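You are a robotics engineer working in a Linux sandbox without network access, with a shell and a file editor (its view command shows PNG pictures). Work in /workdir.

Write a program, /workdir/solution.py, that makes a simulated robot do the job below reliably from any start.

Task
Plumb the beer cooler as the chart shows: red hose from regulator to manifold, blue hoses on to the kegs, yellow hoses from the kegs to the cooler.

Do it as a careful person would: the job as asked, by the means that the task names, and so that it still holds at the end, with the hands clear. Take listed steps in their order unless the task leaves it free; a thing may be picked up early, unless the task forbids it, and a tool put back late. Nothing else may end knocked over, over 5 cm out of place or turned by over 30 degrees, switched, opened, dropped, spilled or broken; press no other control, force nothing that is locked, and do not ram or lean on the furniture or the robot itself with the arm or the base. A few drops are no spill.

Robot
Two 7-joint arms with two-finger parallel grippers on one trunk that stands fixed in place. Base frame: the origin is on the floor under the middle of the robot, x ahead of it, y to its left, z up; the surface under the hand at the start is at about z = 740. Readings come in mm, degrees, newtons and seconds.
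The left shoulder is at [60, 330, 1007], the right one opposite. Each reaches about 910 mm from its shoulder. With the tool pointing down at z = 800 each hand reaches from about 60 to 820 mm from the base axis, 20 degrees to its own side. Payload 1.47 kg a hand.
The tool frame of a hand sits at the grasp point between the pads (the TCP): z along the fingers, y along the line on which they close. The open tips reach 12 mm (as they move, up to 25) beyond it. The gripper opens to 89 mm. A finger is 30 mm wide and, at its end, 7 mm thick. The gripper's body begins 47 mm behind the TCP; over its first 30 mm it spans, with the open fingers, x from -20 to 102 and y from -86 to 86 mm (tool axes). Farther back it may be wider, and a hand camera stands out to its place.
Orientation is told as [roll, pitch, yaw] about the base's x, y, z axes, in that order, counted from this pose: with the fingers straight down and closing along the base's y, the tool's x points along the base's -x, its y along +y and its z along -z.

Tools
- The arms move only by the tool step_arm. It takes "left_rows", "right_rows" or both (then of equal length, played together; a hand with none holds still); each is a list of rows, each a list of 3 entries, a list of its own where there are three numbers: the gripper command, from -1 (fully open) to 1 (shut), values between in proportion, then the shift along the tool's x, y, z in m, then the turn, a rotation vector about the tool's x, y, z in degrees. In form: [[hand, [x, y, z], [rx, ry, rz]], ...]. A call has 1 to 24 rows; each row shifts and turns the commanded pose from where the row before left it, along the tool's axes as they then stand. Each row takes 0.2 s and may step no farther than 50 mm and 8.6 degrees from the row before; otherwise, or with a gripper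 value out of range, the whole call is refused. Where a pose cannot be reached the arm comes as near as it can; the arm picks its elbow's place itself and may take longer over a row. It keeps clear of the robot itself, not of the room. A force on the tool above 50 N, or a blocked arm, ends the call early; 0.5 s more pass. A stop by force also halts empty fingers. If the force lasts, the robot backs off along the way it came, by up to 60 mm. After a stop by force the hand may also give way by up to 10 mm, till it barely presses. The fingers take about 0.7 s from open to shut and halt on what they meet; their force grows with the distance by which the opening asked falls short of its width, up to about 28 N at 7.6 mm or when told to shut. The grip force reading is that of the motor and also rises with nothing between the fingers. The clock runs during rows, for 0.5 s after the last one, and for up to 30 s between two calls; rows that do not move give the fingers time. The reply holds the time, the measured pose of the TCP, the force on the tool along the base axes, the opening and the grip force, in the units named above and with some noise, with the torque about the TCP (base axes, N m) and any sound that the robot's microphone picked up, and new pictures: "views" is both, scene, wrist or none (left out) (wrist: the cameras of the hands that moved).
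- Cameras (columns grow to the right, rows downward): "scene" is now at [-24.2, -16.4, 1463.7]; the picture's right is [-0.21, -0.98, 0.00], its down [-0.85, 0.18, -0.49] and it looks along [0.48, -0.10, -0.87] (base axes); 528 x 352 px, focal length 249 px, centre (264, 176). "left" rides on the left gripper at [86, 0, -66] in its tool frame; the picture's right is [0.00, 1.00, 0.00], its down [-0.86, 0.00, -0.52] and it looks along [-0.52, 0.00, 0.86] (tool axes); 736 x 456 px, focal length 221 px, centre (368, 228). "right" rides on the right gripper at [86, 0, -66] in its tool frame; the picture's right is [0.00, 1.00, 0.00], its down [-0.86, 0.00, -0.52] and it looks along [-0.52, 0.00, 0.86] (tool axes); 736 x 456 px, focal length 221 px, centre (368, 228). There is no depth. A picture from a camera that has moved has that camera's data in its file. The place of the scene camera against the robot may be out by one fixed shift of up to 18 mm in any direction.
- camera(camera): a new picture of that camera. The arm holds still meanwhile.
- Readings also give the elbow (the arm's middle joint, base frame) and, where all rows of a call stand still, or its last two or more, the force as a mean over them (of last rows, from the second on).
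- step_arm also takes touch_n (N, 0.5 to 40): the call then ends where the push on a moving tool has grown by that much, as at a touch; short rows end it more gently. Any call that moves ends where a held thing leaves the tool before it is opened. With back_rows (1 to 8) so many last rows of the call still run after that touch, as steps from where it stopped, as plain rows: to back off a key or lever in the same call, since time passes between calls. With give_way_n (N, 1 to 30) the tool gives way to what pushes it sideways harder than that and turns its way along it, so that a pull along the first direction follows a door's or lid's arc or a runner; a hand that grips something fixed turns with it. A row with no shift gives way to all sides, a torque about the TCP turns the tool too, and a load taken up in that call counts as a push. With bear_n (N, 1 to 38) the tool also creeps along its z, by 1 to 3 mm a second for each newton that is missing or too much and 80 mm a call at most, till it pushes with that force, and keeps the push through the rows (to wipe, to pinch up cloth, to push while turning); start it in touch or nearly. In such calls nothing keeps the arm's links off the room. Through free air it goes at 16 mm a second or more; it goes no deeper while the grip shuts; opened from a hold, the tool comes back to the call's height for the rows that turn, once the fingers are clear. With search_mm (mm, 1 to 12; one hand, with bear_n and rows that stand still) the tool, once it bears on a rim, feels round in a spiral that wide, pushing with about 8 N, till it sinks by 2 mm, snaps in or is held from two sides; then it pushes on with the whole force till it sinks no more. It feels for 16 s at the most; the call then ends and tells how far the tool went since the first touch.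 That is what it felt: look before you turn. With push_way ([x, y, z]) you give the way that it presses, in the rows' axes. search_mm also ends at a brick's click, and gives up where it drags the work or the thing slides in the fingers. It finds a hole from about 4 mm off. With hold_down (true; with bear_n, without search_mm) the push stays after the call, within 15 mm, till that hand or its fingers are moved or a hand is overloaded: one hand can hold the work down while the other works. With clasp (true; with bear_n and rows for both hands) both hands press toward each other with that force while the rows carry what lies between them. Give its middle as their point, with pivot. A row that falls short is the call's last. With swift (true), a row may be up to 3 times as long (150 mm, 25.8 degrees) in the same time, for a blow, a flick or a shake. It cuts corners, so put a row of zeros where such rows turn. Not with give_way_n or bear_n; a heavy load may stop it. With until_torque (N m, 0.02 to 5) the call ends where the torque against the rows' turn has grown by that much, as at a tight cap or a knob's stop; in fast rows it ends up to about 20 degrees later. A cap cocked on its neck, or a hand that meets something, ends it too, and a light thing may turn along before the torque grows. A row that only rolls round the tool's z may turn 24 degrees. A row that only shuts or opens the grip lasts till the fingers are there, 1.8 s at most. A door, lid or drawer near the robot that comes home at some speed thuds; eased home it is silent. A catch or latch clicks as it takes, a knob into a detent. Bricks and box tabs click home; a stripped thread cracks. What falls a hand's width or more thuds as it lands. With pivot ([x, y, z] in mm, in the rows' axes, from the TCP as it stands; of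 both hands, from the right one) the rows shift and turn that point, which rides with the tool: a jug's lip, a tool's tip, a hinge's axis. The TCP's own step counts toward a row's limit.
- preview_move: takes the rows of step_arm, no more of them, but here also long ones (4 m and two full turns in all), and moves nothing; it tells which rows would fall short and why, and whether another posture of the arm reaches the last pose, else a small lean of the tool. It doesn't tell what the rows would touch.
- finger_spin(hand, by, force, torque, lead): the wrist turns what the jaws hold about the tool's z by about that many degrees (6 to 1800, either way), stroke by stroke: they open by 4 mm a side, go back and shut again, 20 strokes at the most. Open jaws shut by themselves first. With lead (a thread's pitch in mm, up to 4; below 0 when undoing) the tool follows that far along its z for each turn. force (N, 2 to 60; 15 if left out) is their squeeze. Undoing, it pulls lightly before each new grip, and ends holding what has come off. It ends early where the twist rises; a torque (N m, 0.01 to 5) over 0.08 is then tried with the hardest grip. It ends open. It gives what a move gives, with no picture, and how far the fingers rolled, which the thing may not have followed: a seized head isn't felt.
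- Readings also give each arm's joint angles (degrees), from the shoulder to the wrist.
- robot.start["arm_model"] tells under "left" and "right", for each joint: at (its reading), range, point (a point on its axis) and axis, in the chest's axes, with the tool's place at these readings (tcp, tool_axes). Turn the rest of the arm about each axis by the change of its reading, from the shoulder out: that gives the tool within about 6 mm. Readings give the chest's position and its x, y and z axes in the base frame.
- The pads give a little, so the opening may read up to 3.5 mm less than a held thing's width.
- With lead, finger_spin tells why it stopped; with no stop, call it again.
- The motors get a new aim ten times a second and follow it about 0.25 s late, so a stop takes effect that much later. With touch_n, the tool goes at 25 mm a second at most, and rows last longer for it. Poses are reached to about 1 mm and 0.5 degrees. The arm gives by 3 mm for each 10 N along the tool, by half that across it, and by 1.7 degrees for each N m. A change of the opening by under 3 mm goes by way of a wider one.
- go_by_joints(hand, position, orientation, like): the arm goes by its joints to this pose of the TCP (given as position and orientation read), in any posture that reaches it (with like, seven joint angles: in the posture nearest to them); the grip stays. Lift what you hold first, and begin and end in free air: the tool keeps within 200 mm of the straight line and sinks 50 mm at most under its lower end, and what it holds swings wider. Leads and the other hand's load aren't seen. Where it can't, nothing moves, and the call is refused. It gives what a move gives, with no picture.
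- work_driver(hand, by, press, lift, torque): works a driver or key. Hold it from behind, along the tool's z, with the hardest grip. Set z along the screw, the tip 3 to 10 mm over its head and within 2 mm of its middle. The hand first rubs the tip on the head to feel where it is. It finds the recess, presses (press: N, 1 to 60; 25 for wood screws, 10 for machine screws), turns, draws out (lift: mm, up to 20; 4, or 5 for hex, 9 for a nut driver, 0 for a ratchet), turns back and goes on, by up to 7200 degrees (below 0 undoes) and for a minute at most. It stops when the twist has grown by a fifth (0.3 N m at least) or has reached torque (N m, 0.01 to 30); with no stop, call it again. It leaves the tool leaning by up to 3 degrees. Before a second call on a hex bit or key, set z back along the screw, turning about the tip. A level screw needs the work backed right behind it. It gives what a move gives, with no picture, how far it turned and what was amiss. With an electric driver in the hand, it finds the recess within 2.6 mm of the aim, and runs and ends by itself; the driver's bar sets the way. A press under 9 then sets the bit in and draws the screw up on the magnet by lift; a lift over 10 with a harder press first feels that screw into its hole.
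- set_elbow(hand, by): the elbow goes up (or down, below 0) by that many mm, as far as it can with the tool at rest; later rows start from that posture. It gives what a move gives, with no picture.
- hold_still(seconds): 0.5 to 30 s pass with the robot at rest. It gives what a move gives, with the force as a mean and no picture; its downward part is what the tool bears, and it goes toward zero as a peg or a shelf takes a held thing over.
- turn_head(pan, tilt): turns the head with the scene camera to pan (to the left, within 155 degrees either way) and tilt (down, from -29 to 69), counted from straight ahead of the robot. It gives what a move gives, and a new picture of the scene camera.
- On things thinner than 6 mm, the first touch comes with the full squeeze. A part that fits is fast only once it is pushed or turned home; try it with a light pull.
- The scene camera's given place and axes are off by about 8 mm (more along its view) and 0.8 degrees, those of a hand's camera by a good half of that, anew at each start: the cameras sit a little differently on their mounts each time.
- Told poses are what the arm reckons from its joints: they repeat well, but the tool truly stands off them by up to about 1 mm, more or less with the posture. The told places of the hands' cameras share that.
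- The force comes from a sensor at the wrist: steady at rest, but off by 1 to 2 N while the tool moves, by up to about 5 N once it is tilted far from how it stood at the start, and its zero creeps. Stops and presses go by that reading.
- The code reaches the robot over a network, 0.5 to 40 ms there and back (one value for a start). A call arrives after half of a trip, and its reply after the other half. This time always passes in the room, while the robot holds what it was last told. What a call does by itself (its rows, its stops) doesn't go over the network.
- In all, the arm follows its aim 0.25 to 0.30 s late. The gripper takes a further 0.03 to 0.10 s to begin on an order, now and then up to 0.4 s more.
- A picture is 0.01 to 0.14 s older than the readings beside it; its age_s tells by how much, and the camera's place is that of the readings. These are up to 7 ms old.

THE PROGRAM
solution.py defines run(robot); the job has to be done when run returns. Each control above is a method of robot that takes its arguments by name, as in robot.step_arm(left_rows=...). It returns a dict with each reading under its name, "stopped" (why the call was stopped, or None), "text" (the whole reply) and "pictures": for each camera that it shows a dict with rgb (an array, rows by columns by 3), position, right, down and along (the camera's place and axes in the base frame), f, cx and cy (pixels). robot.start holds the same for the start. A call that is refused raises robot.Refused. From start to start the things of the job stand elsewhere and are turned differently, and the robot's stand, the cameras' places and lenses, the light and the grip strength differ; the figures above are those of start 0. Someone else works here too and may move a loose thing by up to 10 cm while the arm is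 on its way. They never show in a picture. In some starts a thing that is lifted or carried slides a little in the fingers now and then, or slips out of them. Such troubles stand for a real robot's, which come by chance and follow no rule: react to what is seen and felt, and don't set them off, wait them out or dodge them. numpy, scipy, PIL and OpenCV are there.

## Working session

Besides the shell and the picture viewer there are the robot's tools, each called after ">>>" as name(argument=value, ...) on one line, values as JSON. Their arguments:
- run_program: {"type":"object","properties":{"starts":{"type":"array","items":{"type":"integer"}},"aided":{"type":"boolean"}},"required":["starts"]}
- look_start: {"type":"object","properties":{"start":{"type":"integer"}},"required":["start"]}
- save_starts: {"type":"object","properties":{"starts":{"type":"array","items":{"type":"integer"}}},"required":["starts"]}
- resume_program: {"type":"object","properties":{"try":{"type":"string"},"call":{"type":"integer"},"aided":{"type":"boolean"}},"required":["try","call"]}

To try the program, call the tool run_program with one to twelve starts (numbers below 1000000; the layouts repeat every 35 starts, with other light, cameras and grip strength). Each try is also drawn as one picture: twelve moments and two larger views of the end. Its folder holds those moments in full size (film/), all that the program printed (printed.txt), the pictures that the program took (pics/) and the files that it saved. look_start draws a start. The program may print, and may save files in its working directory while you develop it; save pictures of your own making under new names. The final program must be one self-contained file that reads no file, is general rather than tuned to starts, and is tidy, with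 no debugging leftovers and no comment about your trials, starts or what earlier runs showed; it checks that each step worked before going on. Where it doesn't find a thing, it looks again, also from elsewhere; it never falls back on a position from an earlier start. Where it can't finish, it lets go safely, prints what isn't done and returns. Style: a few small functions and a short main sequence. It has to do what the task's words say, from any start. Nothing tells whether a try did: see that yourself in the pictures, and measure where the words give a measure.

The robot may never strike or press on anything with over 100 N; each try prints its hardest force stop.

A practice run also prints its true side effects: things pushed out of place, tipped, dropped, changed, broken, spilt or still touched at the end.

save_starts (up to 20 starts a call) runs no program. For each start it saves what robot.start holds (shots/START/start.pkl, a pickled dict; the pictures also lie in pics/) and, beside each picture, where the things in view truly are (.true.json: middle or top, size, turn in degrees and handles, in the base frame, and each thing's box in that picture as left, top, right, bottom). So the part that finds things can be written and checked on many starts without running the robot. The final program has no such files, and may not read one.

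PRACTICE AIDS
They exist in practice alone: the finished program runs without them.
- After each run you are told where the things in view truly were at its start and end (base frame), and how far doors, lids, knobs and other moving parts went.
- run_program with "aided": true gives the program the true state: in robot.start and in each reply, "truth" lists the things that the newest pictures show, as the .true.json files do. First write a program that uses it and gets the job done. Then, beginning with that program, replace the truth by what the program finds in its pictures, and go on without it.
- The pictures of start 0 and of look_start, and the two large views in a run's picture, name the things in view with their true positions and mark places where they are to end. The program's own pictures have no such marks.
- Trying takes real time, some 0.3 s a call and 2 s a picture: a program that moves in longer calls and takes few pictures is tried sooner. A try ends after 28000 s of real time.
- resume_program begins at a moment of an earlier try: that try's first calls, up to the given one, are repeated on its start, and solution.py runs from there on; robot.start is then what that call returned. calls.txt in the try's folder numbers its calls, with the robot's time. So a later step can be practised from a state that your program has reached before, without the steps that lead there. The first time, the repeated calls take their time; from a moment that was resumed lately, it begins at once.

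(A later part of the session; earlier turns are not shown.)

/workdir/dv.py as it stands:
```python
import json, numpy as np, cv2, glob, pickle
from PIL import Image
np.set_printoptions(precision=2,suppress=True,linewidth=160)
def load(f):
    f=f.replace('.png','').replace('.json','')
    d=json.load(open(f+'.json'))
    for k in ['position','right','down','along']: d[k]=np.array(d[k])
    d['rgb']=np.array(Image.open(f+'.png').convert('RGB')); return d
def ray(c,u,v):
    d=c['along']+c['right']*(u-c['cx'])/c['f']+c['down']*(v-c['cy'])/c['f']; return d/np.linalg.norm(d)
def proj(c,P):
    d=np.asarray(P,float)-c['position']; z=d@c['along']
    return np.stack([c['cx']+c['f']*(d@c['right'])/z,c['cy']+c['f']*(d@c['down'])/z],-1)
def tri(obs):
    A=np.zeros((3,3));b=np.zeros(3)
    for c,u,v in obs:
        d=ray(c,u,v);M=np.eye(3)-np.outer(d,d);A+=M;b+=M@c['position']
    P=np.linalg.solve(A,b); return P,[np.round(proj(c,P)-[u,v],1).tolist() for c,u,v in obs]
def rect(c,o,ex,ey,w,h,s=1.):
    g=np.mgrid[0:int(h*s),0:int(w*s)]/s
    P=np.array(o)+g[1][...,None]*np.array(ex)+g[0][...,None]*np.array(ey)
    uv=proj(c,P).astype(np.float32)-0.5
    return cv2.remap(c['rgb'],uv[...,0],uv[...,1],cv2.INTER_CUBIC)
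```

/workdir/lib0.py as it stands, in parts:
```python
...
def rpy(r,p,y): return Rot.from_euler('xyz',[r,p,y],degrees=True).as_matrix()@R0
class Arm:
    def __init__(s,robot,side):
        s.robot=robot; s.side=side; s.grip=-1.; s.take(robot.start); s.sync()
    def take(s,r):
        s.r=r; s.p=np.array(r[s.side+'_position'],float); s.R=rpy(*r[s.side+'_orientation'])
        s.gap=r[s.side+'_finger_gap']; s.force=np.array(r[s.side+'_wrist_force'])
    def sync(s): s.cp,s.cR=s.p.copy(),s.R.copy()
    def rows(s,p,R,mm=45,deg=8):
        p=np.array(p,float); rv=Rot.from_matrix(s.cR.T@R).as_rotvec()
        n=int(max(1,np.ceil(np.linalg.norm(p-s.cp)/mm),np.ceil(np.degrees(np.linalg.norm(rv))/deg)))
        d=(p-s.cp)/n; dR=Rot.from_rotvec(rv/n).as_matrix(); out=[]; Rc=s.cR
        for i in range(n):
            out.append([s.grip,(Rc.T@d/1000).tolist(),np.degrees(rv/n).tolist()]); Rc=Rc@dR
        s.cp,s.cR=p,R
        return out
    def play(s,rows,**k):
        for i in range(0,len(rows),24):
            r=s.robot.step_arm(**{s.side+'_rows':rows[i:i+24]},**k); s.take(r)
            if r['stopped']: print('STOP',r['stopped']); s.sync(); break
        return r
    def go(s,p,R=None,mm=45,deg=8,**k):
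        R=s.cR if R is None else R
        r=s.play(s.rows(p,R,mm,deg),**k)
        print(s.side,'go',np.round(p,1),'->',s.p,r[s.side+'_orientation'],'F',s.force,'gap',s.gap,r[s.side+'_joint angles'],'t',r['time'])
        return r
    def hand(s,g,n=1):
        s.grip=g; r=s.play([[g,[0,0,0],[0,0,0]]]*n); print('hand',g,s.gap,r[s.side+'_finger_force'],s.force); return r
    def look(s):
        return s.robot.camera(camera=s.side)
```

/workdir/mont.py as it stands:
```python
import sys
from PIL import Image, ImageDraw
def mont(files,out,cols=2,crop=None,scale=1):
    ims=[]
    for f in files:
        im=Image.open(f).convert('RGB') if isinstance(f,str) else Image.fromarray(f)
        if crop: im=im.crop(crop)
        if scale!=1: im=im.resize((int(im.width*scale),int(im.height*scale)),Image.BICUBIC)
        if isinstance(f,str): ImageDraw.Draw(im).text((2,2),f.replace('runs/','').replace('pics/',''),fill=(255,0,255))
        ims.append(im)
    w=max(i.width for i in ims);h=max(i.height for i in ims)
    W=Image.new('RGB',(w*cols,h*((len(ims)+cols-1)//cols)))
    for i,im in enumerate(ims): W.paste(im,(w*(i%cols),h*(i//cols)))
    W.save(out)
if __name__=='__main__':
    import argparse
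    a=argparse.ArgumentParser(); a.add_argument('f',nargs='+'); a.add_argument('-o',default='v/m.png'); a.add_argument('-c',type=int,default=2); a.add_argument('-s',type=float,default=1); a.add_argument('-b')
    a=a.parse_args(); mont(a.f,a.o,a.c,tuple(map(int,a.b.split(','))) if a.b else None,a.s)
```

```bash
cd /workdir; cat runs/004_start12/printed.txt | cut -c1-200 | head -8; python3 -c "
import pickle
for s in range(35):
    st=pickle.load(open(f'shots/{s}/start.pkl','rb'))
    print(s,*[[int(x) for x in st[a+'_'+k]] for a in ('left','right') for k in ('position','orientation','joint angles')])
"; python3 mont.py $(ls runs/004_start18/pics/*_left.png | sed -n '2,5p') $(ls runs/004_start9/pics/*_left.png | sed -n '2,3p') -o v/m.png
```

```text
right go [ 300 -400 1020] -> [ 300.5 -399.8 1020.5] [0.0, 0.0, 0.0] F [ 0.  -0.1  0.2] gap 88.8 [30.4, -56.6, -30.4, 144.3, -25.0, 88.5, -166.7] t 3.6
left go [ 330  100 1020] -> [ 330.6  100.3 1020.9] [0.1, -0.1, 0.2] F [ 0.1  0.  -0.2] gap 0.0 [-50.5, -68.5, 54.1, 126.2, 50.6, 102.8, 171.8] t 6.8
left go [380 260 900] -> [379.8 259.2 899.7] [0.2, -14.8, -0.1] F [ 0.3 -0.4 -0.2] gap 0.0 [-52.9, -74.1, 62.4, 157.6, 67.0, 72.8, 145.2] t 9.2
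left go [390  80 930] -> [389.1  88.4 928.7] [0.0, -24.5, 0.1] F [ 0.1 -0.4  0.1] gap 0.0 [-36.5, -72.1, 70.6, 145.5, 66.1, 61.2, 175.5] t 11.1
left go [380 200 900] -> [389.2  88.6 928.6] [-0.1, -24.5, 0.1] F [ 0.4 -0.3  0. ] gap 0.0 [-36.5, -72.0, 70.6, 145.5, 66.2, 61.2, 175.4] t 11.9
left go [380 200 900] -> [389.5  88.6 928.1] [9.8, -16.3, -82.8] F [ 0.4 -0.3  0.3] gap 0.0 [-34.6, -46.2, 62.5, 145.2, 61.6, 57.3, 88.8] t 14.7
left go [380  60 980] -> [287.3 -18.7 992.4] [9.9, -22.1, -78.5] F [ 0.4 -0.1 -0.1] gap 0.0 [-16.5, -62.2, 57.5, 141.9, 64.4, 67.3, 114.6] t 16.0
left go [380 160 900] -> [364.1  58.1 923.8] [32.3, -32.2, -43.5] F [ 0.2 -0.6  0.4] gap 0.0 [-21.0, -82.1, 81.9, 151.4, 65.5, 44.3, 159.4] t 18.5
0 [381, 263, 1068] [0, 0, 0] [80, -49, -43, 125, -31, 93, -134] [444, -130, 1036] [0, 0, 0] [52, -9, -23, 115, -4, 73, -149]
1 [420, 195, 1079] [0, 0, 0] [85, -32, -49, 115, -23, 87, -136] [384, -78, 1109] [0, 0, 0] [40, -12, -2, 106, 0, 85, -141]
2 [338, 198, 1117] [0, 0, 0] [64, -36, -25, 120, -14, 93, -137] [375, -110, 1102] [0, 0, 0] [56, -18, -17, 112, -5, 85, -139]
3 [397, 237, 1042] [0, 0, 0] [81, -43, -47, 127, -30, 86, -134] [377, -102, 1092] [0, 0, 0] [47, -17, -9, 113, -2, 83, -141]
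4 [440, 141, 1038] [0, 0, 0] [40, -10, -12, 116, -2, 74, -151] [437, -151, 1023] [0, 0, 0] [83, -19, -50, 119, -15, 73, -141]
5 [396, 238, 1047] [0, 0, 0] [75, -39, -44, 126, -26, 84, -138] [447, -118, 1046] [0, 0, 0] [41, -7, -12, 112, -1, 75, -150]
6 [422, 189, 1059] [0, 0, 0] [38, -18, -14, 119, -4, 78, -154] [372, -123, 1090] [0, 0, 0] [60, -21, -21, 116, -7, 84, -138]
7 [394, 242, 1066] [0, 0, 0] [76, -40, -43, 123, -26, 88, -138] [384, -73, 1090] [0, 0, 0] [38, -12, 0, 109, 0, 82, -141]
8 [354, 166, 1101] [0, 0, 0] [60, -30, -23, 120, -11, 87, -138] [382, -82, 1080] [0, 0, 0] [43, -14, -5, 112, -1, 81, -141]
9 [382, 81, 1095] [0, 0, 0] [37, -13, 0, 110, 0, 83, -142] [386, -253, 1089] [0, 0, 0] [75, -42, -41, 121, -26, 92, -139]
10 [402, 228, 1053] [0, 0, 0] [82, -40, -47, 124, -29, 86, -135] [449, -109, 1047] [0, 0, 0] [30, -6, -1, 110, 0, 75, -150]
11 [441, 139, 1037] [0, 0, 0] [70, -13, -39, 116, -9, 74, -145] [381, -261, 1083] [0, 0, 0] [74, -43, -40, 123, -26, 92, -139]
12 [430, 485, 1084] [0, 0, 0] [-55, -17, 27, 112, 7, 82, 150] [461, 33, 1010] [0, 0, 0] [35, 12, 7, 94, -1, 73, -136]
13 [415, 202, 1041] [0, 0, 0] [78, -31, -46, 123, -22, 80, -139] [380, -94, 1060] [0, 0, 0] [45, -16, -8, 118, -2, 77, -141]
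14 [444, 335, 1052] [0, 0, 0] [-55, -27, 43, 120, 19, 80, 161] [455, -82, 1038] [0, 0, 0] [26, -2, 5, 108, 0, 74, -148]
15 [407, 221, 1042] [0, 0, 0] [82, -39, -48, 125, -28, 84, -135] [375, -112, 1111] [0, 0, 0] [55, -18, -17, 111, -5, 86, -140]
16 [421, 191, 1041] [0, 0, 0] [38, -18, -15, 122, -5, 75, -154] [431, -244, 1051] [0, 0, 0] [91, -44, -55, 119, -35, 89, -134]
17 [421, 191, 1014] [0, 0, 0] [38, -18, -15, 127, -5, 70, -154] [425, -182, 1024] [0, 0, 0] [81, -27, -49, 123, -20, 76, -139]
18 [389, 329, 1083] [0, 0, 0] [76, -53, -45, 121, -35, 99, -141] [455, -84, 1038] [0, 0, 0] [26, -2, 5, 108, 0, 74, -148]
19 [454, 86, 1014] [0, 0, 0] [27, -2, 3, 112, 0, 70, -148] [384, -258, 1068] [0, 0, 0] [73, -43, -41, 125, -26, 89, -139]
20 [400, 232, 1070] [0, 0, 0] [36, -25, -15, 123, -6, 81, -157] [435, -158, 1057] [0, 0, 0] [85, -22, -50, 115, -17, 80, -139]
21 [391, 247, 1104] [0, 0, 0] [84, -44, -44, 117, -29, 96, -134] [383, -80, 1083] [0, 0, 0] [43, -13, -5, 112, -1, 81, -141]
22 [346, 307, 1117] [0, 0, 0] [55, -44, -29, 122, -20, 97, -149] [386, -69, 1078] [0, 0, 0] [37, -11, 1, 111, 0, 80, -141]
23 [417, 200, 1044] [0, 0, 0] [38, -20, -15, 123, -5, 75, -155] [361, -151, 1112] [0, 0, 0] [60, -26, -22, 116, -9, 88, -139]
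24 [398, 236, 1107] [0, 0, 0] [84, -41, -44, 115, -28, 96, -135] [446, -121, 1024] [0, 0, 0] [41, -7, -12, 115, -1, 71, -150]
25 [418, 197, 1087] [0, 0, 0] [37, -19, -14, 115, -4, 82, -155] [479, -235, 1011] [0, 0, 0] [90, -27, -66, 118, -26, 75, -145]
26 [471, 377, 1072] [0, 0, 0] [-54, -17, 40, 112, 11, 80, 163] [442, -135, 1063] [0, 0, 0] [61, -11, -31, 111, -6, 78, -147]
27 [427, 293, 1008] [0, 0, 0] [55, -29, -41, 130, -19, 73, -156] [447, -119, 1009] [0, 0, 0] [36, -6, -7, 117, -1, 69, -150]
28 [456, 277, 1012] [0, 0, 0] [67, -25, -50, 124, -20, 73, -154] [386, -66, 1108] [0, 0, 0] [37, -10, 1, 105, 0, 85, -141]
29 [413, 209, 1094] [0, 0, 0] [79, -31, -44, 115, -21, 88, -140] [384, -75, 1086] [0, 0, 0] [42, -12, -4, 110, 0, 81, -141]
30 [403, 228, 1034] [0, 0, 0] [68, -33, -40, 127, -21, 79, -142] [450, -104, 1042] [0, 0, 0] [29, -5, 1, 110, 0, 74, -150]
31 [349, 176, 1103] [0, 0, 0] [61, -32, -23, 121, -12, 88, -138] [365, -139, 1104] [0, 0, 0] [57, -24, -19, 116, -8, 86, -139]
32 [452, 397, 1078] [0, 0, 0] [-68, -25, 47, 114, 18, 84, 153] [454, -85, 1026] [0, 0, 0] [26, -2, 5, 110, 0, 72, -148]
33 [373, 116, 1075] [0, 0, 0] [60, -21, -21, 118, -7, 81, -138] [422, -190, 1031] [0, 0, 0] [81, -29, -48, 123, -22, 78, -139]
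34 [432, 163, 1015] [0, 0, 0] [39, -13, -13, 123, -3, 70, -153] [405, -223, 1070] [0, 0, 0] [77, -35, -44, 121, -24, 86, -139]
```

View /workdir/v/m.png

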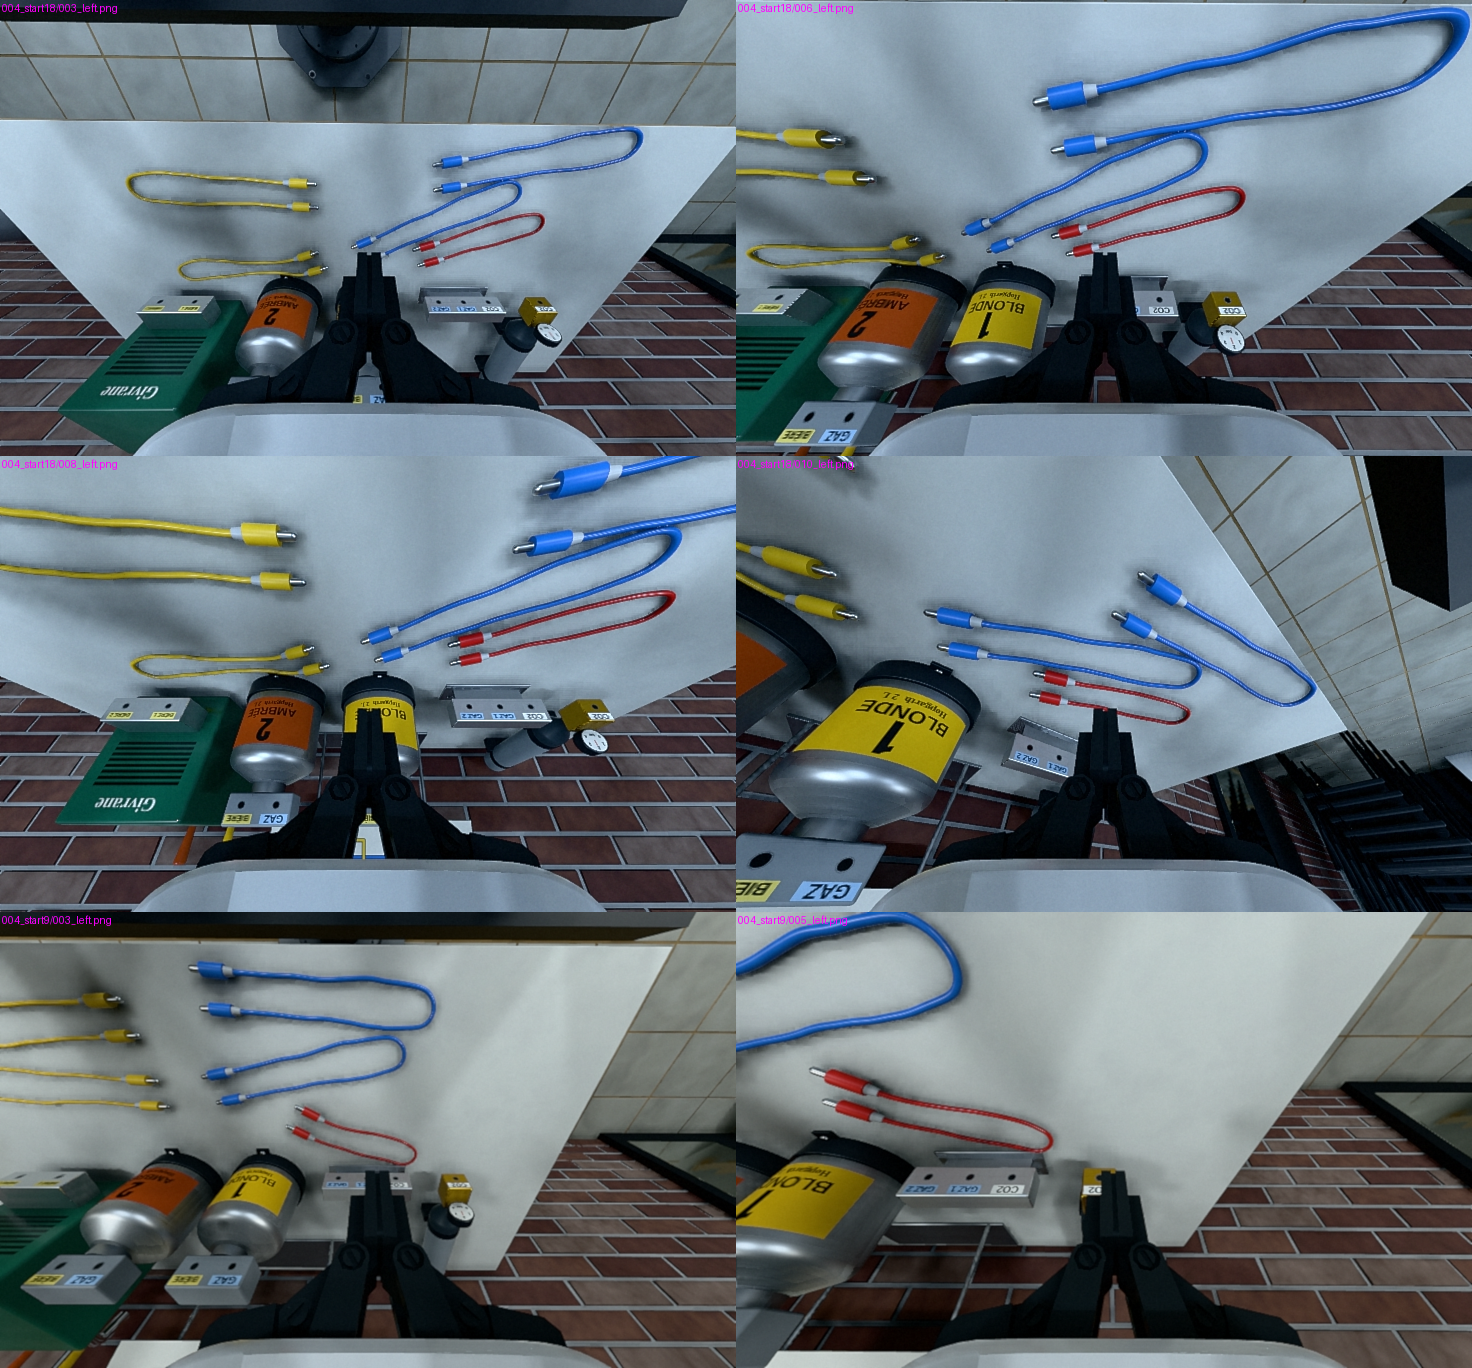

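```bash
cd /workdir; cat > cal0.py <<'EOF'
from dv import *
from lib0 import rpy
from scipy.spatial.transform import Rotation as Rot
from scipy.optimize import least_squares
import sys
RIG=np.array([[0,340,47],[0,238,47],[0,188,47],[0,138,47],[24,18,182],[24,-28,182],[24,-147,182],[24,-193,182],[0,-343,39],[0,-412,39]],float)
def place(x,y,yaw,rig=RIG):
    c,s=np.cos(np.radians(yaw)),np.sin(np.radians(yaw))
    x,y,c,s=[np.asarray(a)[...,None] for a in (x,y,c,s)]
    return np.stack(np.broadcast_arrays(x+c*rig[:,0]-s*rig[:,1],y+s*rig[:,0]+c*rig[:,1],740+rig[:,2]),-1)
def spots(c):
    g=np.log(c['rgb'].astype(np.float32).max(2)+15); best=0
    for s in (1.5,2.5,4):
        b=cv2.GaussianBlur(g,(0,0),s); xx,yy,xy=[cv2.Sobel(b,-1,*d)/4*s*s for d in((2,0),(0,2),(1,1))]
        best=np.maximum(best,(xx+yy)/2-np.hypot((xx-yy)/2,xy))
    return cv2.GaussianBlur(cv2.dilate(np.minimum(best,.2),np.ones((7,7))),(0,0),2)
def coarse(cs):
    X,Y,A=np.meshgrid(np.arange(400,720,5.),np.arange(-250,300,5.),np.arange(-10,10.1,1),indexing='ij')
    P=place(X.ravel(),Y.ravel(),A.ravel()); sc=0
    for c in cs:
        uv=proj(c,P).astype(int); m=np.pad(spots(c),1)
        sc=sc+m[np.clip(uv[...,1]+1,0,457),np.clip(uv[...,0]+1,0,737)].sum(1)
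    i=sc.argmax(); far=np.hypot(X.ravel()-X.ravel()[i],Y.ravel()-Y.ravel()[i])>30
    return X.ravel()[i],Y.ravel()[i],A.ravel()[i],sc[i],sc[far].max()
g=np.hypot(*np.mgrid[-24:25,-24:25])/3; T=cv2.GaussianBlur((g>3.6).astype(np.float32),(0,0),2.5)
def hole(c,P,yaw,rng):
    ey=np.array([-np.sin(np.radians(yaw)),np.cos(np.radians(yaw)),0]); ez=np.array([0,0,1.]); h=rng+8
    if (P-c['position'])@c['along']<50: return
    uv=proj(c,P)
    if not(8<uv[0]<728 and 8<uv[1]<448): return
    im=rect(c,P-h*ey-h*ez,ey,ez,2*h+.4,2*h+.4,3).astype(np.float32).mean(2)
    m=cv2.matchTemplate(im,T,cv2.TM_CCOEFF_NORMED); j,i=np.unravel_index(m.argmax(),m.shape)
    if m[j,i]<.8 or min(i,j)==0 or max(i,j)==len(m)-1: return
    sub=lambda a,b,c:.5*(a-c)/(a-2*b+c)
    return proj(c,P+ey*((i+sub(*m[j,i-1:i+2]))/3-rng)+ez*((j+sub(*m[j-1:j+2,i]))/3-rng))
def fix(c,q):
    M=np.stack([c['right'],c['down'],c['along']],1); N=M@Rot.from_rotvec(np.radians(q[3:6])).as_matrix()
    return dict(c,position=c['position']+M@q[:3],right=N[:,0],down=N[:,1],along=N[:,2],f=c['f']*(1+q[6]/100))
def proj2(c,P,q):
    uv=proj(fix(c,q),P)-[368,228]; return uv*(1+q[7]/100*(uv**2).sum()/221**2)+[368,228]+q[8:10]
if __name__=='__main__':
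  for s in [0,4,9,12,18,19,25,28]:
    log=pickle.load(open(f'runs/004_start{s}/log.pkl','rb'))
    cs=[r['pictures'][r['side']]|{'k':int(r['side']=='right')} for r in log]
    x,y,yaw,a,b=coarse([cs[0],cs[2],cs[9],cs[11]]); print(s,x,y,yaw,a,b)
    P=place(x,y,yaw); Q=np.zeros((2,10))
    for rng in (14,8,5):
        obs=[(c,i,uv) for c in cs for i in range(10) if (uv:=hole(fix(c,Q[c['k']]),P[i],yaw,rng)) is not None]
        P0=P.copy()
        def res(v):
            P=v[:30].reshape(10,3);Q=v[30:].reshape(2,10)
            return np.concatenate([proj2(c,P[i],Q[c['k']])-uv for c,i,uv in obs]+[(P-P0).ravel()/50,(Q/np.array([20,20,20,3,3,3]+[float(sys.argv[1])]*4)).ravel()])
        r=least_squares(res,np.r_[P.ravel(),Q.ravel()],loss='soft_l1',f_scale=.5); P=r.x[:30].reshape(10,3);Q=r.x[30:].reshape(2,10)
        yaw=np.degrees(np.arctan2(P[9,0]-P[0,0],P[0,1]-P[9,1]))
    print(len(obs),'rms',np.sqrt(np.mean(r.fun[:2*len(obs)]**2)),'yaw',yaw,P[0]); print(Q)
    print(((P-P[0]*[1,1,0]-[0,0,740])@Rot.from_euler('z',yaw,degrees=True).as_matrix()).T)
EOF
python3 cal0.py 5
```

```text
0 500.0 0.0 0.0 4.4489994 2.7691553
102 rms 0.44191844277544245 yaw -0.23934206665040558 [501.4  349.91 790.61]
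[[  2.62  -0.09  -4.14  -0.19   0.41   0.29  -0.29  -0.19  -0.86  -0.36]
 [  1.46   3.93 -10.24  -0.37  -0.09   0.23  -0.1   -0.12  -0.02  -0.26]]
[[   0.      0.28    0.4     0.26   27.7    27.79   28.21   27.89   -0.2    -0.  ]
 [   0.   -105.69 -156.   -206.09 -327.46 -375.47 -497.68 -545.65 -692.13 -760.45]
 [  50.61   50.34   50.31   50.47  188.57  188.51  188.38  188.65   50.84   50.74]]
4 595.0 -40.0 0.0 4.112367 3.2984302
102 rms 0.13462130183239737 yaw 0.08764809470864876 [599.26 299.49 790.51]
[[-2.27  7.   -6.7  -0.08  0.11  0.39  0.29  0.09 -0.28 -0.16]
 [ 1.25  1.26  0.86  0.2  -0.41  0.04 -0.09  0.02 -0.15  0.52]]
[[   0.     -0.12   -0.18   -0.3    27.67   28.12   27.64   27.46   -0.25    0.  ]
 [   0.   -104.91 -154.93 -204.92 -325.65 -373.93 -495.78 -543.72 -690.68 -758.96]
 [  50.51   50.66   50.72   50.85  188.8   188.78  189.25  189.13   51.23   51.03]]
9 500.0 -85.0 0.0 3.1839447 2.774281
109 rms 0.2817748495157619 yaw 0.03018017618229774 [498.32 250.19 790.34]
[[-4.58  0.17  0.96  0.14 -0.01 -0.36 -0.25 -0.17 -0.04 -0.2 ]
 [-4.54 -0.97 -1.86  0.01 -0.46  0.47 -0.21 -0.06  0.46  0.02]]
[[   0.      0.31    0.43    0.5    28.61   28.54   28.28   28.53    0.02   -0.  ]
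 [   0.   -104.73 -154.64 -204.65 -325.48 -373.51 -495.31 -543.48 -690.51 -758.65]
 [  50.34   50.17   50.13   50.09  188.01  188.03  188.32  188.43   50.55   50.56]]
12 495.0 105.0 1.0 3.3027403 2.4793797
104 rms 0.2076893964548526 yaw 0.0250025593209059 [499.27 450.69 788.28]
[[ 1.11  5.94 -1.6  -0.15 -0.7  -0.41 -0.17  0.05  0.07 -0.27]
 [-0.08 -3.39 13.24  0.2  -0.16  0.04  0.03 -0.04 -0.79 -0.56]]
[[   0.     -0.18   -0.05   -0.12   28.37   28.39   28.32   28.22   -0.03   -0.  ]
 [   0.   -105.28 -155.23 -205.28 -326.26 -374.34 -496.47 -544.56 -691.58 -759.65]
 [  48.28   48.76   48.72   48.77  186.88  186.88  187.11  187.18   49.6    49.66]]
18 600.0 100.0 1.0 4.3050013 3.507491
101 rms 0.15937935166708897 yaw -0.021100684633792298 [600.41 450.68 790.3 ]
[[-0.6   1.74 -2.24 -0.61  0.28 -0.36 -0.01 -0.18  0.37  0.82]
 [ 1.97 -1.19  1.36 -0.12 -0.07 -0.12  0.02 -0.03 -0.7  -0.07]]
[[   0.     -0.17   -0.42   -0.37   27.39   27.52   27.7    27.76    0.01   -0.  ]
 [   0.   -105.58 -155.89 -205.89 -327.04 -374.93 -496.99 -545.33 -692.14 -760.33]
 [  50.3    50.44   50.46   50.36  188.4   188.31  188.27  187.99   49.49   49.45]]
19 555.0 65.0 -5.0 2.5767677 2.567793
15 rms 0.084099790151553 yaw -5.000000000000003 [584.63 403.71 787.  ]
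[[ 2.14 -2.5  -1.22  0.08 -0.14  0.72 -0.46 -0.14  0.2   0.12]
 [ 0.62 -0.02  6.34  0.4   0.   -0.61 -0.28 -0.02 -0.65  0.58]]
[[   0.      0.     -0.     -0.     24.     24.    -15.17  -11.29   -0.     -0.  ]
 [   0.   -102.   -152.   -202.   -322.   -368.   -482.52 -530.27 -683.   -752.  ]
 [  47.     47.     47.     47.    182.    182.    187.82  188.02   39.     39.  ]]
25 600.0 -35.0 0.0 3.6180568 3.405355
109 rms 0.1974349270469281 yaw 0.06454825158921834 [600.02 299.13 791.09]
[[-3.64 -0.8   8.47  0.28 -0.66  0.23  0.06  0.02 -0.54 -0.31]
 [-1.62  0.16 -5.71  0.07 -0.58  0.2   0.07 -0.05 -0.27 -0.38]]
[[   0.     -0.04    0.03    0.38   27.72   27.52   27.56   27.79   -0.05    0.  ]
 [   0.   -104.73 -154.67 -204.73 -325.74 -373.52 -495.78 -543.98 -691.35 -759.7 ]
 [  51.09   51.12   51.07   50.97  188.84  188.9   189.    188.94   50.95   50.75]]
28 635.0 60.0 7.0 3.087802 2.7319713
73 rms 0.1938241642258985 yaw 6.474481959405017 [600.21 400.06 788.67]
[[ 0.11  0.77  6.86  0.28 -0.17  0.42 -1.36 -0.26 -0.02 -0.14]
 [ 4.   -2.27  1.8   0.16  0.39 -0.19  0.02 -0.07 -0.32  0.03]]
[[   0.    -12.13  -17.89  -23.54   -9.63  -14.77   21.65  -29.16   -0.63   -0.  ]
 [   0.   -104.47 -154.23 -203.82 -327.15 -374.72 -496.46 -496.42 -684.8  -753.8 ]
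 [  48.67   49.08   49.17   49.2   187.48  187.49  186.02  187.84   39.     39.  ]]
```

```bash
cd /workdir
cat > kin.py <<'EOF'
from dv import *
from lib0 import rpy
from scipy.spatial.transform import Rotation as Rot
from scipy.optimize import least_squares
st=pickle.load(open('shots/0/start.pkl','rb'))
def fk(side,q):
    m=st['arm_model'][side]; R=np.eye(3); t=np.zeros(3); pts=[]; ax=[]
    for i in range(7):
        p=np.array(m['point'][i]); a=np.array(m['axis'][i]); pts.append(R@p+t); ax.append(R@a)
        Ri=Rot.from_rotvec(a*np.radians(q[i]-m['at'][i])).as_matrix(); t=R@(p-Ri@p)+t; R=R@Ri
    o=np.array([0,0,1007])
    return R@m['tcp']+t+o,R@np.array(m['tool_axes']).T,np.array(pts)+o,np.array(ax)
def ik(side,p,R,q):
    lo,hi=np.array(st['arm_model'][side]['range']).T; q0=np.array(q,float)
    def f(q):
        P,Q,_,_=fk(side,q); return np.r_[P-p,np.degrees(Rot.from_matrix(Q@R.T).as_rotvec())*3,(q-q0)*.03]
    r=least_squares(f,np.clip(q0,lo+.1,hi-.1),bounds=(lo,hi),max_nfev=30); return r.x,np.abs(r.fun[:6]).max()
if __name__=='__main__':
  for pitch in (0,-15):
    for x in (220,350,480,580):
        row=[]
        for y in (-130,0,130,260,400):
            q,e=ik('left',[x,y,770],rpy(0,pitch,0),[70,-30,-45,135,-25,65,-135])
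            for yaw in range(0,-181,-10):
                q2,e=ik('left',[x,y,770],rpy(0,pitch,yaw),q)
                if e>1 or np.abs(q2-q).max()>40: break
                q=q2
            row.append((yaw+10,fk('left',q)[2][3].round().astype(int).tolist()))
        print(pitch,x,row)
EOF
python3 kin.py
```

```text
0 220 [(-110, [322, 264, 1131]), (-60, [95, 262, 1295]), (-90, [180, 474, 1238]), (-60, [1, 615, 946]), (-10, [-193, 481, 966])]
0 350 [(-90, [316, 270, 1146]), (-90, [311, 397, 1152]), (-30, [113, 292, 1297]), (-60, [117, 581, 1157]), (-30, [8, 550, 1200])]
0 480 [(-70, [317, 243, 1130]), (-70, [314, 360, 1159]), (-60, [263, 438, 1196]), (-50, [202, 532, 1173]), (-30, [131, 558, 1184])]
0 580 [(-50, [306, 186, 1093]), (-60, [343, 342, 1099]), (-50, [303, 413, 1158]), (-40, [258, 487, 1164]), (-30, [203, 573, 1103])]
-15 220 [(-110, [333, 314, 1125]), (-60, [87, 273, 1298]), (-80, [109, 439, 1280]), (10, [57, 623, 1058]), (10, [-222, 422, 984])]
-15 350 [(-90, [308, 304, 1170]), (-90, [303, 457, 1123]), (-30, [105, 302, 1300]), (-50, [72, 507, 1246]), (-20, [-28, 514, 1224])]
-15 480 [(-80, [353, 333, 1056]), (-70, [295, 387, 1181]), (-60, [237, 459, 1208]), (-50, [160, 566, 1158]), (-30, [86, 572, 1178])]
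-15 580 [(-60, [325, 256, 1119]), (-60, [322, 371, 1142]), (-50, [277, 431, 1184]), (-40, [228, 500, 1184]), (-30, [157, 592, 1110])]
```

```bash
cd /workdir; python3 - <<'EOF'
s=open('lib0.py').read()
s=s.replace("class Arm:","""LOG=open('log.txt','w')
def log(*a): print(*a,file=LOG,flush=True)
class Arm:""").replace("print(s.side","log(s.side").replace("print('hand'","log('hand'").replace("print('STOP'","log('STOP'")
open('lib1.py','w').write(s)
EOF
cat lib1.py > solution.py; cat >> solution.py <<'EOF'
def extra(r):
    log('   ',[l for l in r['text'].split('\n') if not l.startswith(('left_','right_','chest','head','time'))])
def plugs(r,col='blue'):
    th=r['truth']; th=th['things'] if isinstance(th,dict) else th
    log([(t['centre'],t['tilt']) for t in th if t['name']==col+' hose plug'])
def run(robot):
    L=Arm(robot,'left'); R=Arm(robot,'right')
    L.grip=.62
    L.go([330,100,960],rpy(0,0,180))
    R.go([330,-100,1050],rpy(0,-50,70)); R.look()
    L.go([330,100,960],rpy(0,0,90)); R.look()
    R.go([330,-330,1000],rpy(0,0,0))
    C=np.array([331,-5,748.]); a=np.degrees(np.arctan2(-24,4)); d=np.array([np.cos(np.radians(a)),np.sin(np.radians(a)),0])
    G=rpy(0,0,a+180); L.grip=.3
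    P=C-d*4
    L.go(P+[0,0,80],G); L.look()
    L.go(P+[0,0,35],G); L.look()
    extra(L.go(P+[0,0,10],G,mm=3,touch_n=3))
    L.sync(); L.go(L.cp+[0,0,1.5],G)
    L.hand(1); r=L.look(); log(r['truth'])
    off=C-L.p
    L.go(L.cp+[0,0,80],G); plugs(L.look())
    G=rpy(0,0,180)
    S=np.array([500,195,790.]); z=790-off[2]
    L.go([420,195,z+20],G,mm=25); plugs(L.look())
    R.go([400,20,880],rpy(0,-30,60))
    L.go([455,195,z],G,mm=25); plugs(L.look()); R.look()
    extra(L.go([490,195,z],G,mm=2,touch_n=4)); plugs(R.look())
    extra(L.play([[1,[0,0,0],[0,0,0]]]*4,bear_n=20,push_way=[1,0,0],search_mm=4)); log(L.p,L.force); plugs(R.look())
    L.sync()
    for i in range(4):
        extra(L.go(L.cp-[1,0,0]))
    plugs(R.look())
    L.go(L.cp+[2,0,0])
    L.hand(.3); L.go(L.cp+[0,0,80]); plugs(R.look()); L.look()
EOF
```

```text
(no output)
```

>>> run_program(starts=[0], aided=true)

```text
start 0: the program ran to its end; ended at 55 s after 36 calls; force stops 0; side effects: none; picture: runs/005_start0/film.png
truly, at the start (base frame, mm): red hose middle [382.0, 126.0, 748.0]; red hose plug middle [454.0, 31.0, 749.0], turned -87.0 degrees; red hose plug middle [431.0, 16.0, 748.0], turned -159.0 degrees; blue hose middle [401.0, 181.0, 744.0]; blue hose plug middle [356.0, 31.0, 748.0], turned 90.0 degrees; blue hose plug middle [380.0, 24.0, 748.0], turned 147.0 degrees; blue hose middle [285.0, 147.0, 744.0]; blue hose plug middle [289.0, -11.0, 748.0], turned 162.0 degrees; blue hose plug middle [331.0, -5.0, 748.0], turned 46.0 degrees; yellow hose middle [477.0, -326.0, 744.0]; yellow hose plug middle [412.0, -181.0, 748.0], turned 41.0 degrees; yellow hose plug middle [453.0, -170.0, 748.0], turned 141.0 degrees; yellow hose middle [347.0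, -265.0, 744.0]; yellow hose plug middle [268.0, -127.0, 748.0], turned 47.0 degrees; yellow hose plug middle [307.0, -111.0, 748.0], turned 146.0 degrees
truly, at the end (base frame, mm): red hose middle [382.0, 126.0, 748.0]; red hose plug middle [455.0, 31.0, 749.0], turned -88.0 degrees; red hose plug middle [431.0, 16.0, 748.0], turned -162.0 degrees; blue hose middle [401.0, 180.0, 744.0]; blue hose plug middle [356.0, 30.0, 748.0], turned 157.0 degrees; blue hose plug middle [380.0, 24.0, 748.0], turned 138.0 degrees; blue hose middle [286.0, 147.0, 744.0]; blue hose plug middle [289.0, -11.0, 748.0], turned 158.0 degrees; blue hose plug middle [333.0, -5.0, 748.0], turned 53.0 degrees; yellow hose middle [477.0, -326.0, 744.0]; yellow hose plug middle [412.0, -181.0, 748.0], turned 41.0 degrees; yellow hose plug middle [453.0, -170.0, 748.0], turned 141.0 degrees; yellow hose middle [347.0, -265.0, 744.0]; yellow hose plug middle [268.0, -127.0, 748.0], turned 47.0 degrees; yellow hose plug middle [307.0, -111.0, 748.0], turned 146.0 degrees
```

```bash
cd /workdir; D=$(ls -d runs/* | tail -1); cut -c1-330 $D/log.txt; ls $D/pics/*.png
```

```text
left go [330 100 960] -> [330.4  99.8 959.5] [0.0, -0.1, -179.7] F [ 0.1  0.1 -0.2] gap 16.3 [48.5, -21.9, -7.4, 139.6, -3.1, 62.2, 43.3] t 5.2
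right go [ 330 -100 1050] -> [ 329.3  -99.6 1050.6] [-0.1, -50.0, 70.2] F [-0.2  0.4  0. ] gap 88.9 [89.9, -89.1, -53.4, 160.1, -58.5, 50.9, -175.4] t 8.0
left go [330 100 960] -> [330.3  99.7 959. ] [0.0, 0.0, 90.0] F [-0.4 -0.2 -0.2] gap 16.3 [63.2, -23.3, -20.7, 139.6, -9.1, 62.6, -41.8] t 11.0
right go [ 330 -330 1000] -> [ 330.  -330.5 1000.7] [0.1, 0.3, -0.2] F [-0.2  0.4  0. ] gap 88.9 [64.1, -63.5, -42.1, 143.4, -36.7, 92.4, -139.3] t 13.8
left go [330.3  -1.1 828. ] -> [330.9  -1.5 827.5] [0.1, -0.1, 99.7] F [ 0.  -0.3  0.1] gap 31.2 [66.9, 5.3, -16.2, 136.3, 2.5, 38.7, -31.6] t 15.1
left go [330.3  -1.1 783. ] -> [331.7  -1.6 783.7] [0.1, 0.1, 99.6] F [0.1 0.1 0.1] gap 31.2 [65.8, 11.8, -14.7, 137.5, 6.1, 31.2, -34.3] t 15.9
STOP stopped in row 5 (left hand): the force on the tool changed by as much as was asked; the commanded pose now lies on the row's line, as far along as the tool got
left go [330.3  -1.1 758. ] -> [331.1  -1.8 776.1] [0.0, 0.2, 99.6] F [-0.3 -0.4  1.2] gap 31.2 [69.4, 13.2, -18.1, 137.6, 8.4, 29.9, -35.9] t 17.4
    ["left joints allow a turn about the tool's z of: [150.0, -250.0]", "stopped in row 5 (left hand): the force on the tool changed by as much as was asked; the commanded pose now lies on the row's line, as far along as the tool got"]
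left go [331.1  -1.8 777.6] -> [331.   -0.8 776.5] [-0.1, -0.3, 99.5] F [-0.1 -0.1 -0.3] gap 31.2 [69.7, 13.2, -18.3, 137.5, 7.6, 30.4, -35.1] t 18.3
hand 1 0.0 21.7 [0.  0.8 5.9]
[{'name': 'red hose', 'centre': [382.0, 126.0, 748.0], 'corners': [[351.0, 207.0, 747.0], [328.0, 192.0, 743.0], [424.0, 40.0, 748.0], [437.0, 48.0, 752.0]], 'top_z': 753.0}, {'name': 'red hose plug', 'centre': [455.0, 31.0, 749.0], 'size': [16.0, 16.0, 53.0], 'yaw': -88.0, 'tilt': 83, 'foot_top_z': [737.0, 761.0]}, {'name': 're
STOP stopped in row 2 (left hand): the held thing left the tool; the commanded pose is now the measured one
left go [331.1  -1.8 857.6] -> [333.7  -4.8 811.8] [-0.6, 0.8, 99.6] F [ 0.7 -1.1  3.1] gap 0.0 [69.5, 8.0, -18.5, 136.8, 4.1, 34.7, -32.6] t 20.4
[([356.0, 30.0, 748.0], 90), ([380.0, 24.0, 748.0], 90), ([289.0, -11.0, 748.0], 90), ([333.0, -5.0, 748.0], 90)]
left go [420.  195.  841.5] -> [418.1 197.8 837.9] [-0.6, -0.4, 179.9] F [-0.1  0.2 -0.5] gap 0.0 [52.1, -4.6, -31.9, 144.9, -4.4, 39.7, 23.6] t 23.2
[([356.0, 30.0, 748.0], 90), ([380.0, 24.0, 748.0], 90), ([289.0, -11.0, 748.0], 90), ([333.0, -5.0, 748.0], 90)]
right go [400  20 880] -> [400.2  19.4 880. ] [0.1, -29.7, 60.0] F [ 0.   0.2 -0.9] gap 88.9 [131.3, -33.9, -92.8, 140.7, -67.3, 20.9, -149.5] t 25.6
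left go [455.  195.  821.5] -> [452.6 198.3 817.6] [-0.7, -0.6, 179.7] F [-0.4  0.1 -0.1] gap 0.0 [51.1, 5.4, -32.3, 139.0, 4.0, 37.2, 15.5] t 26.5
[([356.0, 30.0, 748.0], 90), ([380.0, 24.0, 748.0], 90), ([289.0, -11.0, 748.0], 90), ([333.0, -5.0, 748.0], 90)]
STOP stopped in row 18 (left hand): the force on the tool changed by as much as was asked; the commanded pose now lies on the row's line, as far along as the tool got
left go [490.  195.  821.5] -> [484.9 197.9 817.2] [-0.7, -0.5, 179.8] F [-0.5  0.2 -0.1] gap 0.0 [52.6, 11.6, -35.2, 132.4, 9.9, 39.1, 10.0] t 31.1
    ["left joints allow a turn about the tool's z of: [190.0, -200.0]", "stopped in row 18 (left hand): the force on the tool changed by as much as was asked; the commanded pose now lies on the row's line, as far along as the tool got"]
[([356.0, 30.0, 748.0], 90), ([380.0, 24.0, 748.0], 90), ([289.0, -11.0, 748.0], 90), ([333.0, -5.0, 748.0], 90)]
    ["left joints allow a turn about the tool's z of: [190.0, -200.0]", 'the left tool went since the first touch: [0.1, -1.1, 0.9]']
[485.  196.8 817.9] [-9.2  2.3  0.7]
[([356.0, 30.0, 748.0], 90), ([380.0, 24.0, 748.0], 90), ([289.0, -11.0, 748.0], 90), ([333.0, -5.0, 748.0], 90)]
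left go [484.  196.8 817.9] -> [485.  196.5 817.9] [-1.0, -0.9, 180.0] F [-5.5  1.6 -0.3] gap 0.0 [50.9, 11.8, -33.3, 131.8, 9.1, 39.9, 11.0] t 49.1
    ["left joints allow a turn about the tool's z of: [190.0, -200.0]"]
left go [483.  196.8 817.9] -> [485.1 196.1 818. ] [-1.0, -0.7, 180.0] F [-4.4  1.7 -0.2] gap 0.0 [51.0, 11.5, -33.3, 132.0, 8.8, 39.6, 11.3] t 49.8
    ["left joints allow a turn about the tool's z of: [190.0, -200.0]"]
left go [482.  196.8 817.9] -> [485.1 196.  818.1] [-1.0, -0.6, 179.9] F [-2.6  0.4 -0.2] gap 0.0 [51.0, 11.5, -33.3, 132.1, 8.7, 39.5, 11.3] t 50.6
    ["left joints allow a turn about the tool's z of: [190.0, -200.0]"]
left go [481.  196.8 817.9] -> [484.9 195.2 819.5] [-0.9, -0.4, 180.0] F [-0.8  0.4 -0.6] gap 0.0 [51.2, 11.2, -33.4, 132.2, 8.6, 39.4, 11.5] t 51.3
    ["left joints allow a turn about the tool's z of: [190.0, -200.0]"]
[([356.0, 30.0, 748.0], 90), ([380.0, 24.0, 748.0], 90), ([289.0, -11.0, 748.0], 90), ([333.0, -5.0, 748.0], 90)]
left go [483.  196.8 817.9] -> [484.9 195.2 819.5] [-0.9, -0.6, 179.9] F [-5.6 -0.1  1.6] gap 0.0 [51.0, 11.4, -33.3, 131.9, 8.7, 39.7, 11.3] t 52.1
hand 0.3 30.8 0.0 [-0.3  0.1 -0.2]
left go [483.  196.8 897.9] -> [485.8 196.8 899.1] [-0.8, -0.3, 179.9] F [-0.4  0.1 -0.4] gap 30.8 [51.9, 0.8, -34.3, 127.8, -0.3, 52.0, 17.7] t 54.6
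[([356.0, 30.0, 748.0], 90), ([380.0, 24.0, 748.0], 90), ([289.0, -11.0, 748.0], 90), ([333.0, -5.0, 748.0], 90)]
runs/005_start0/pics/000_left.png
runs/005_start0/pics/000_right.png
runs/005_start0/pics/000_scene.png
runs/005_start0/pics/004_right.png
runs/005_start0/pics/007_right.png
runs/005_start0/pics/010_left.png
runs/005_start0/pics/012_left.png
runs/005_start0/pics/017_left.png
runs/005_start0/pics/019_left.png
runs/005_start0/pics/022_left.png
runs/005_start0/pics/025_left.png
runs/005_start0/pics/026_right.png
runs/005_start0/pics/029_right.png
runs/005_start0/pics/032_right.png
runs/005_start0/pics/037_right.png
runs/005_start0/pics/042_right.png
runs/005_start0/pics/043_left.png
```

```bash
cd /workdir; P=runs/005_start0/pics; python3 mont.py $P/{004,007,029}_right.png $P/{010,012,017}_left.png
```

```text
(no output)
```

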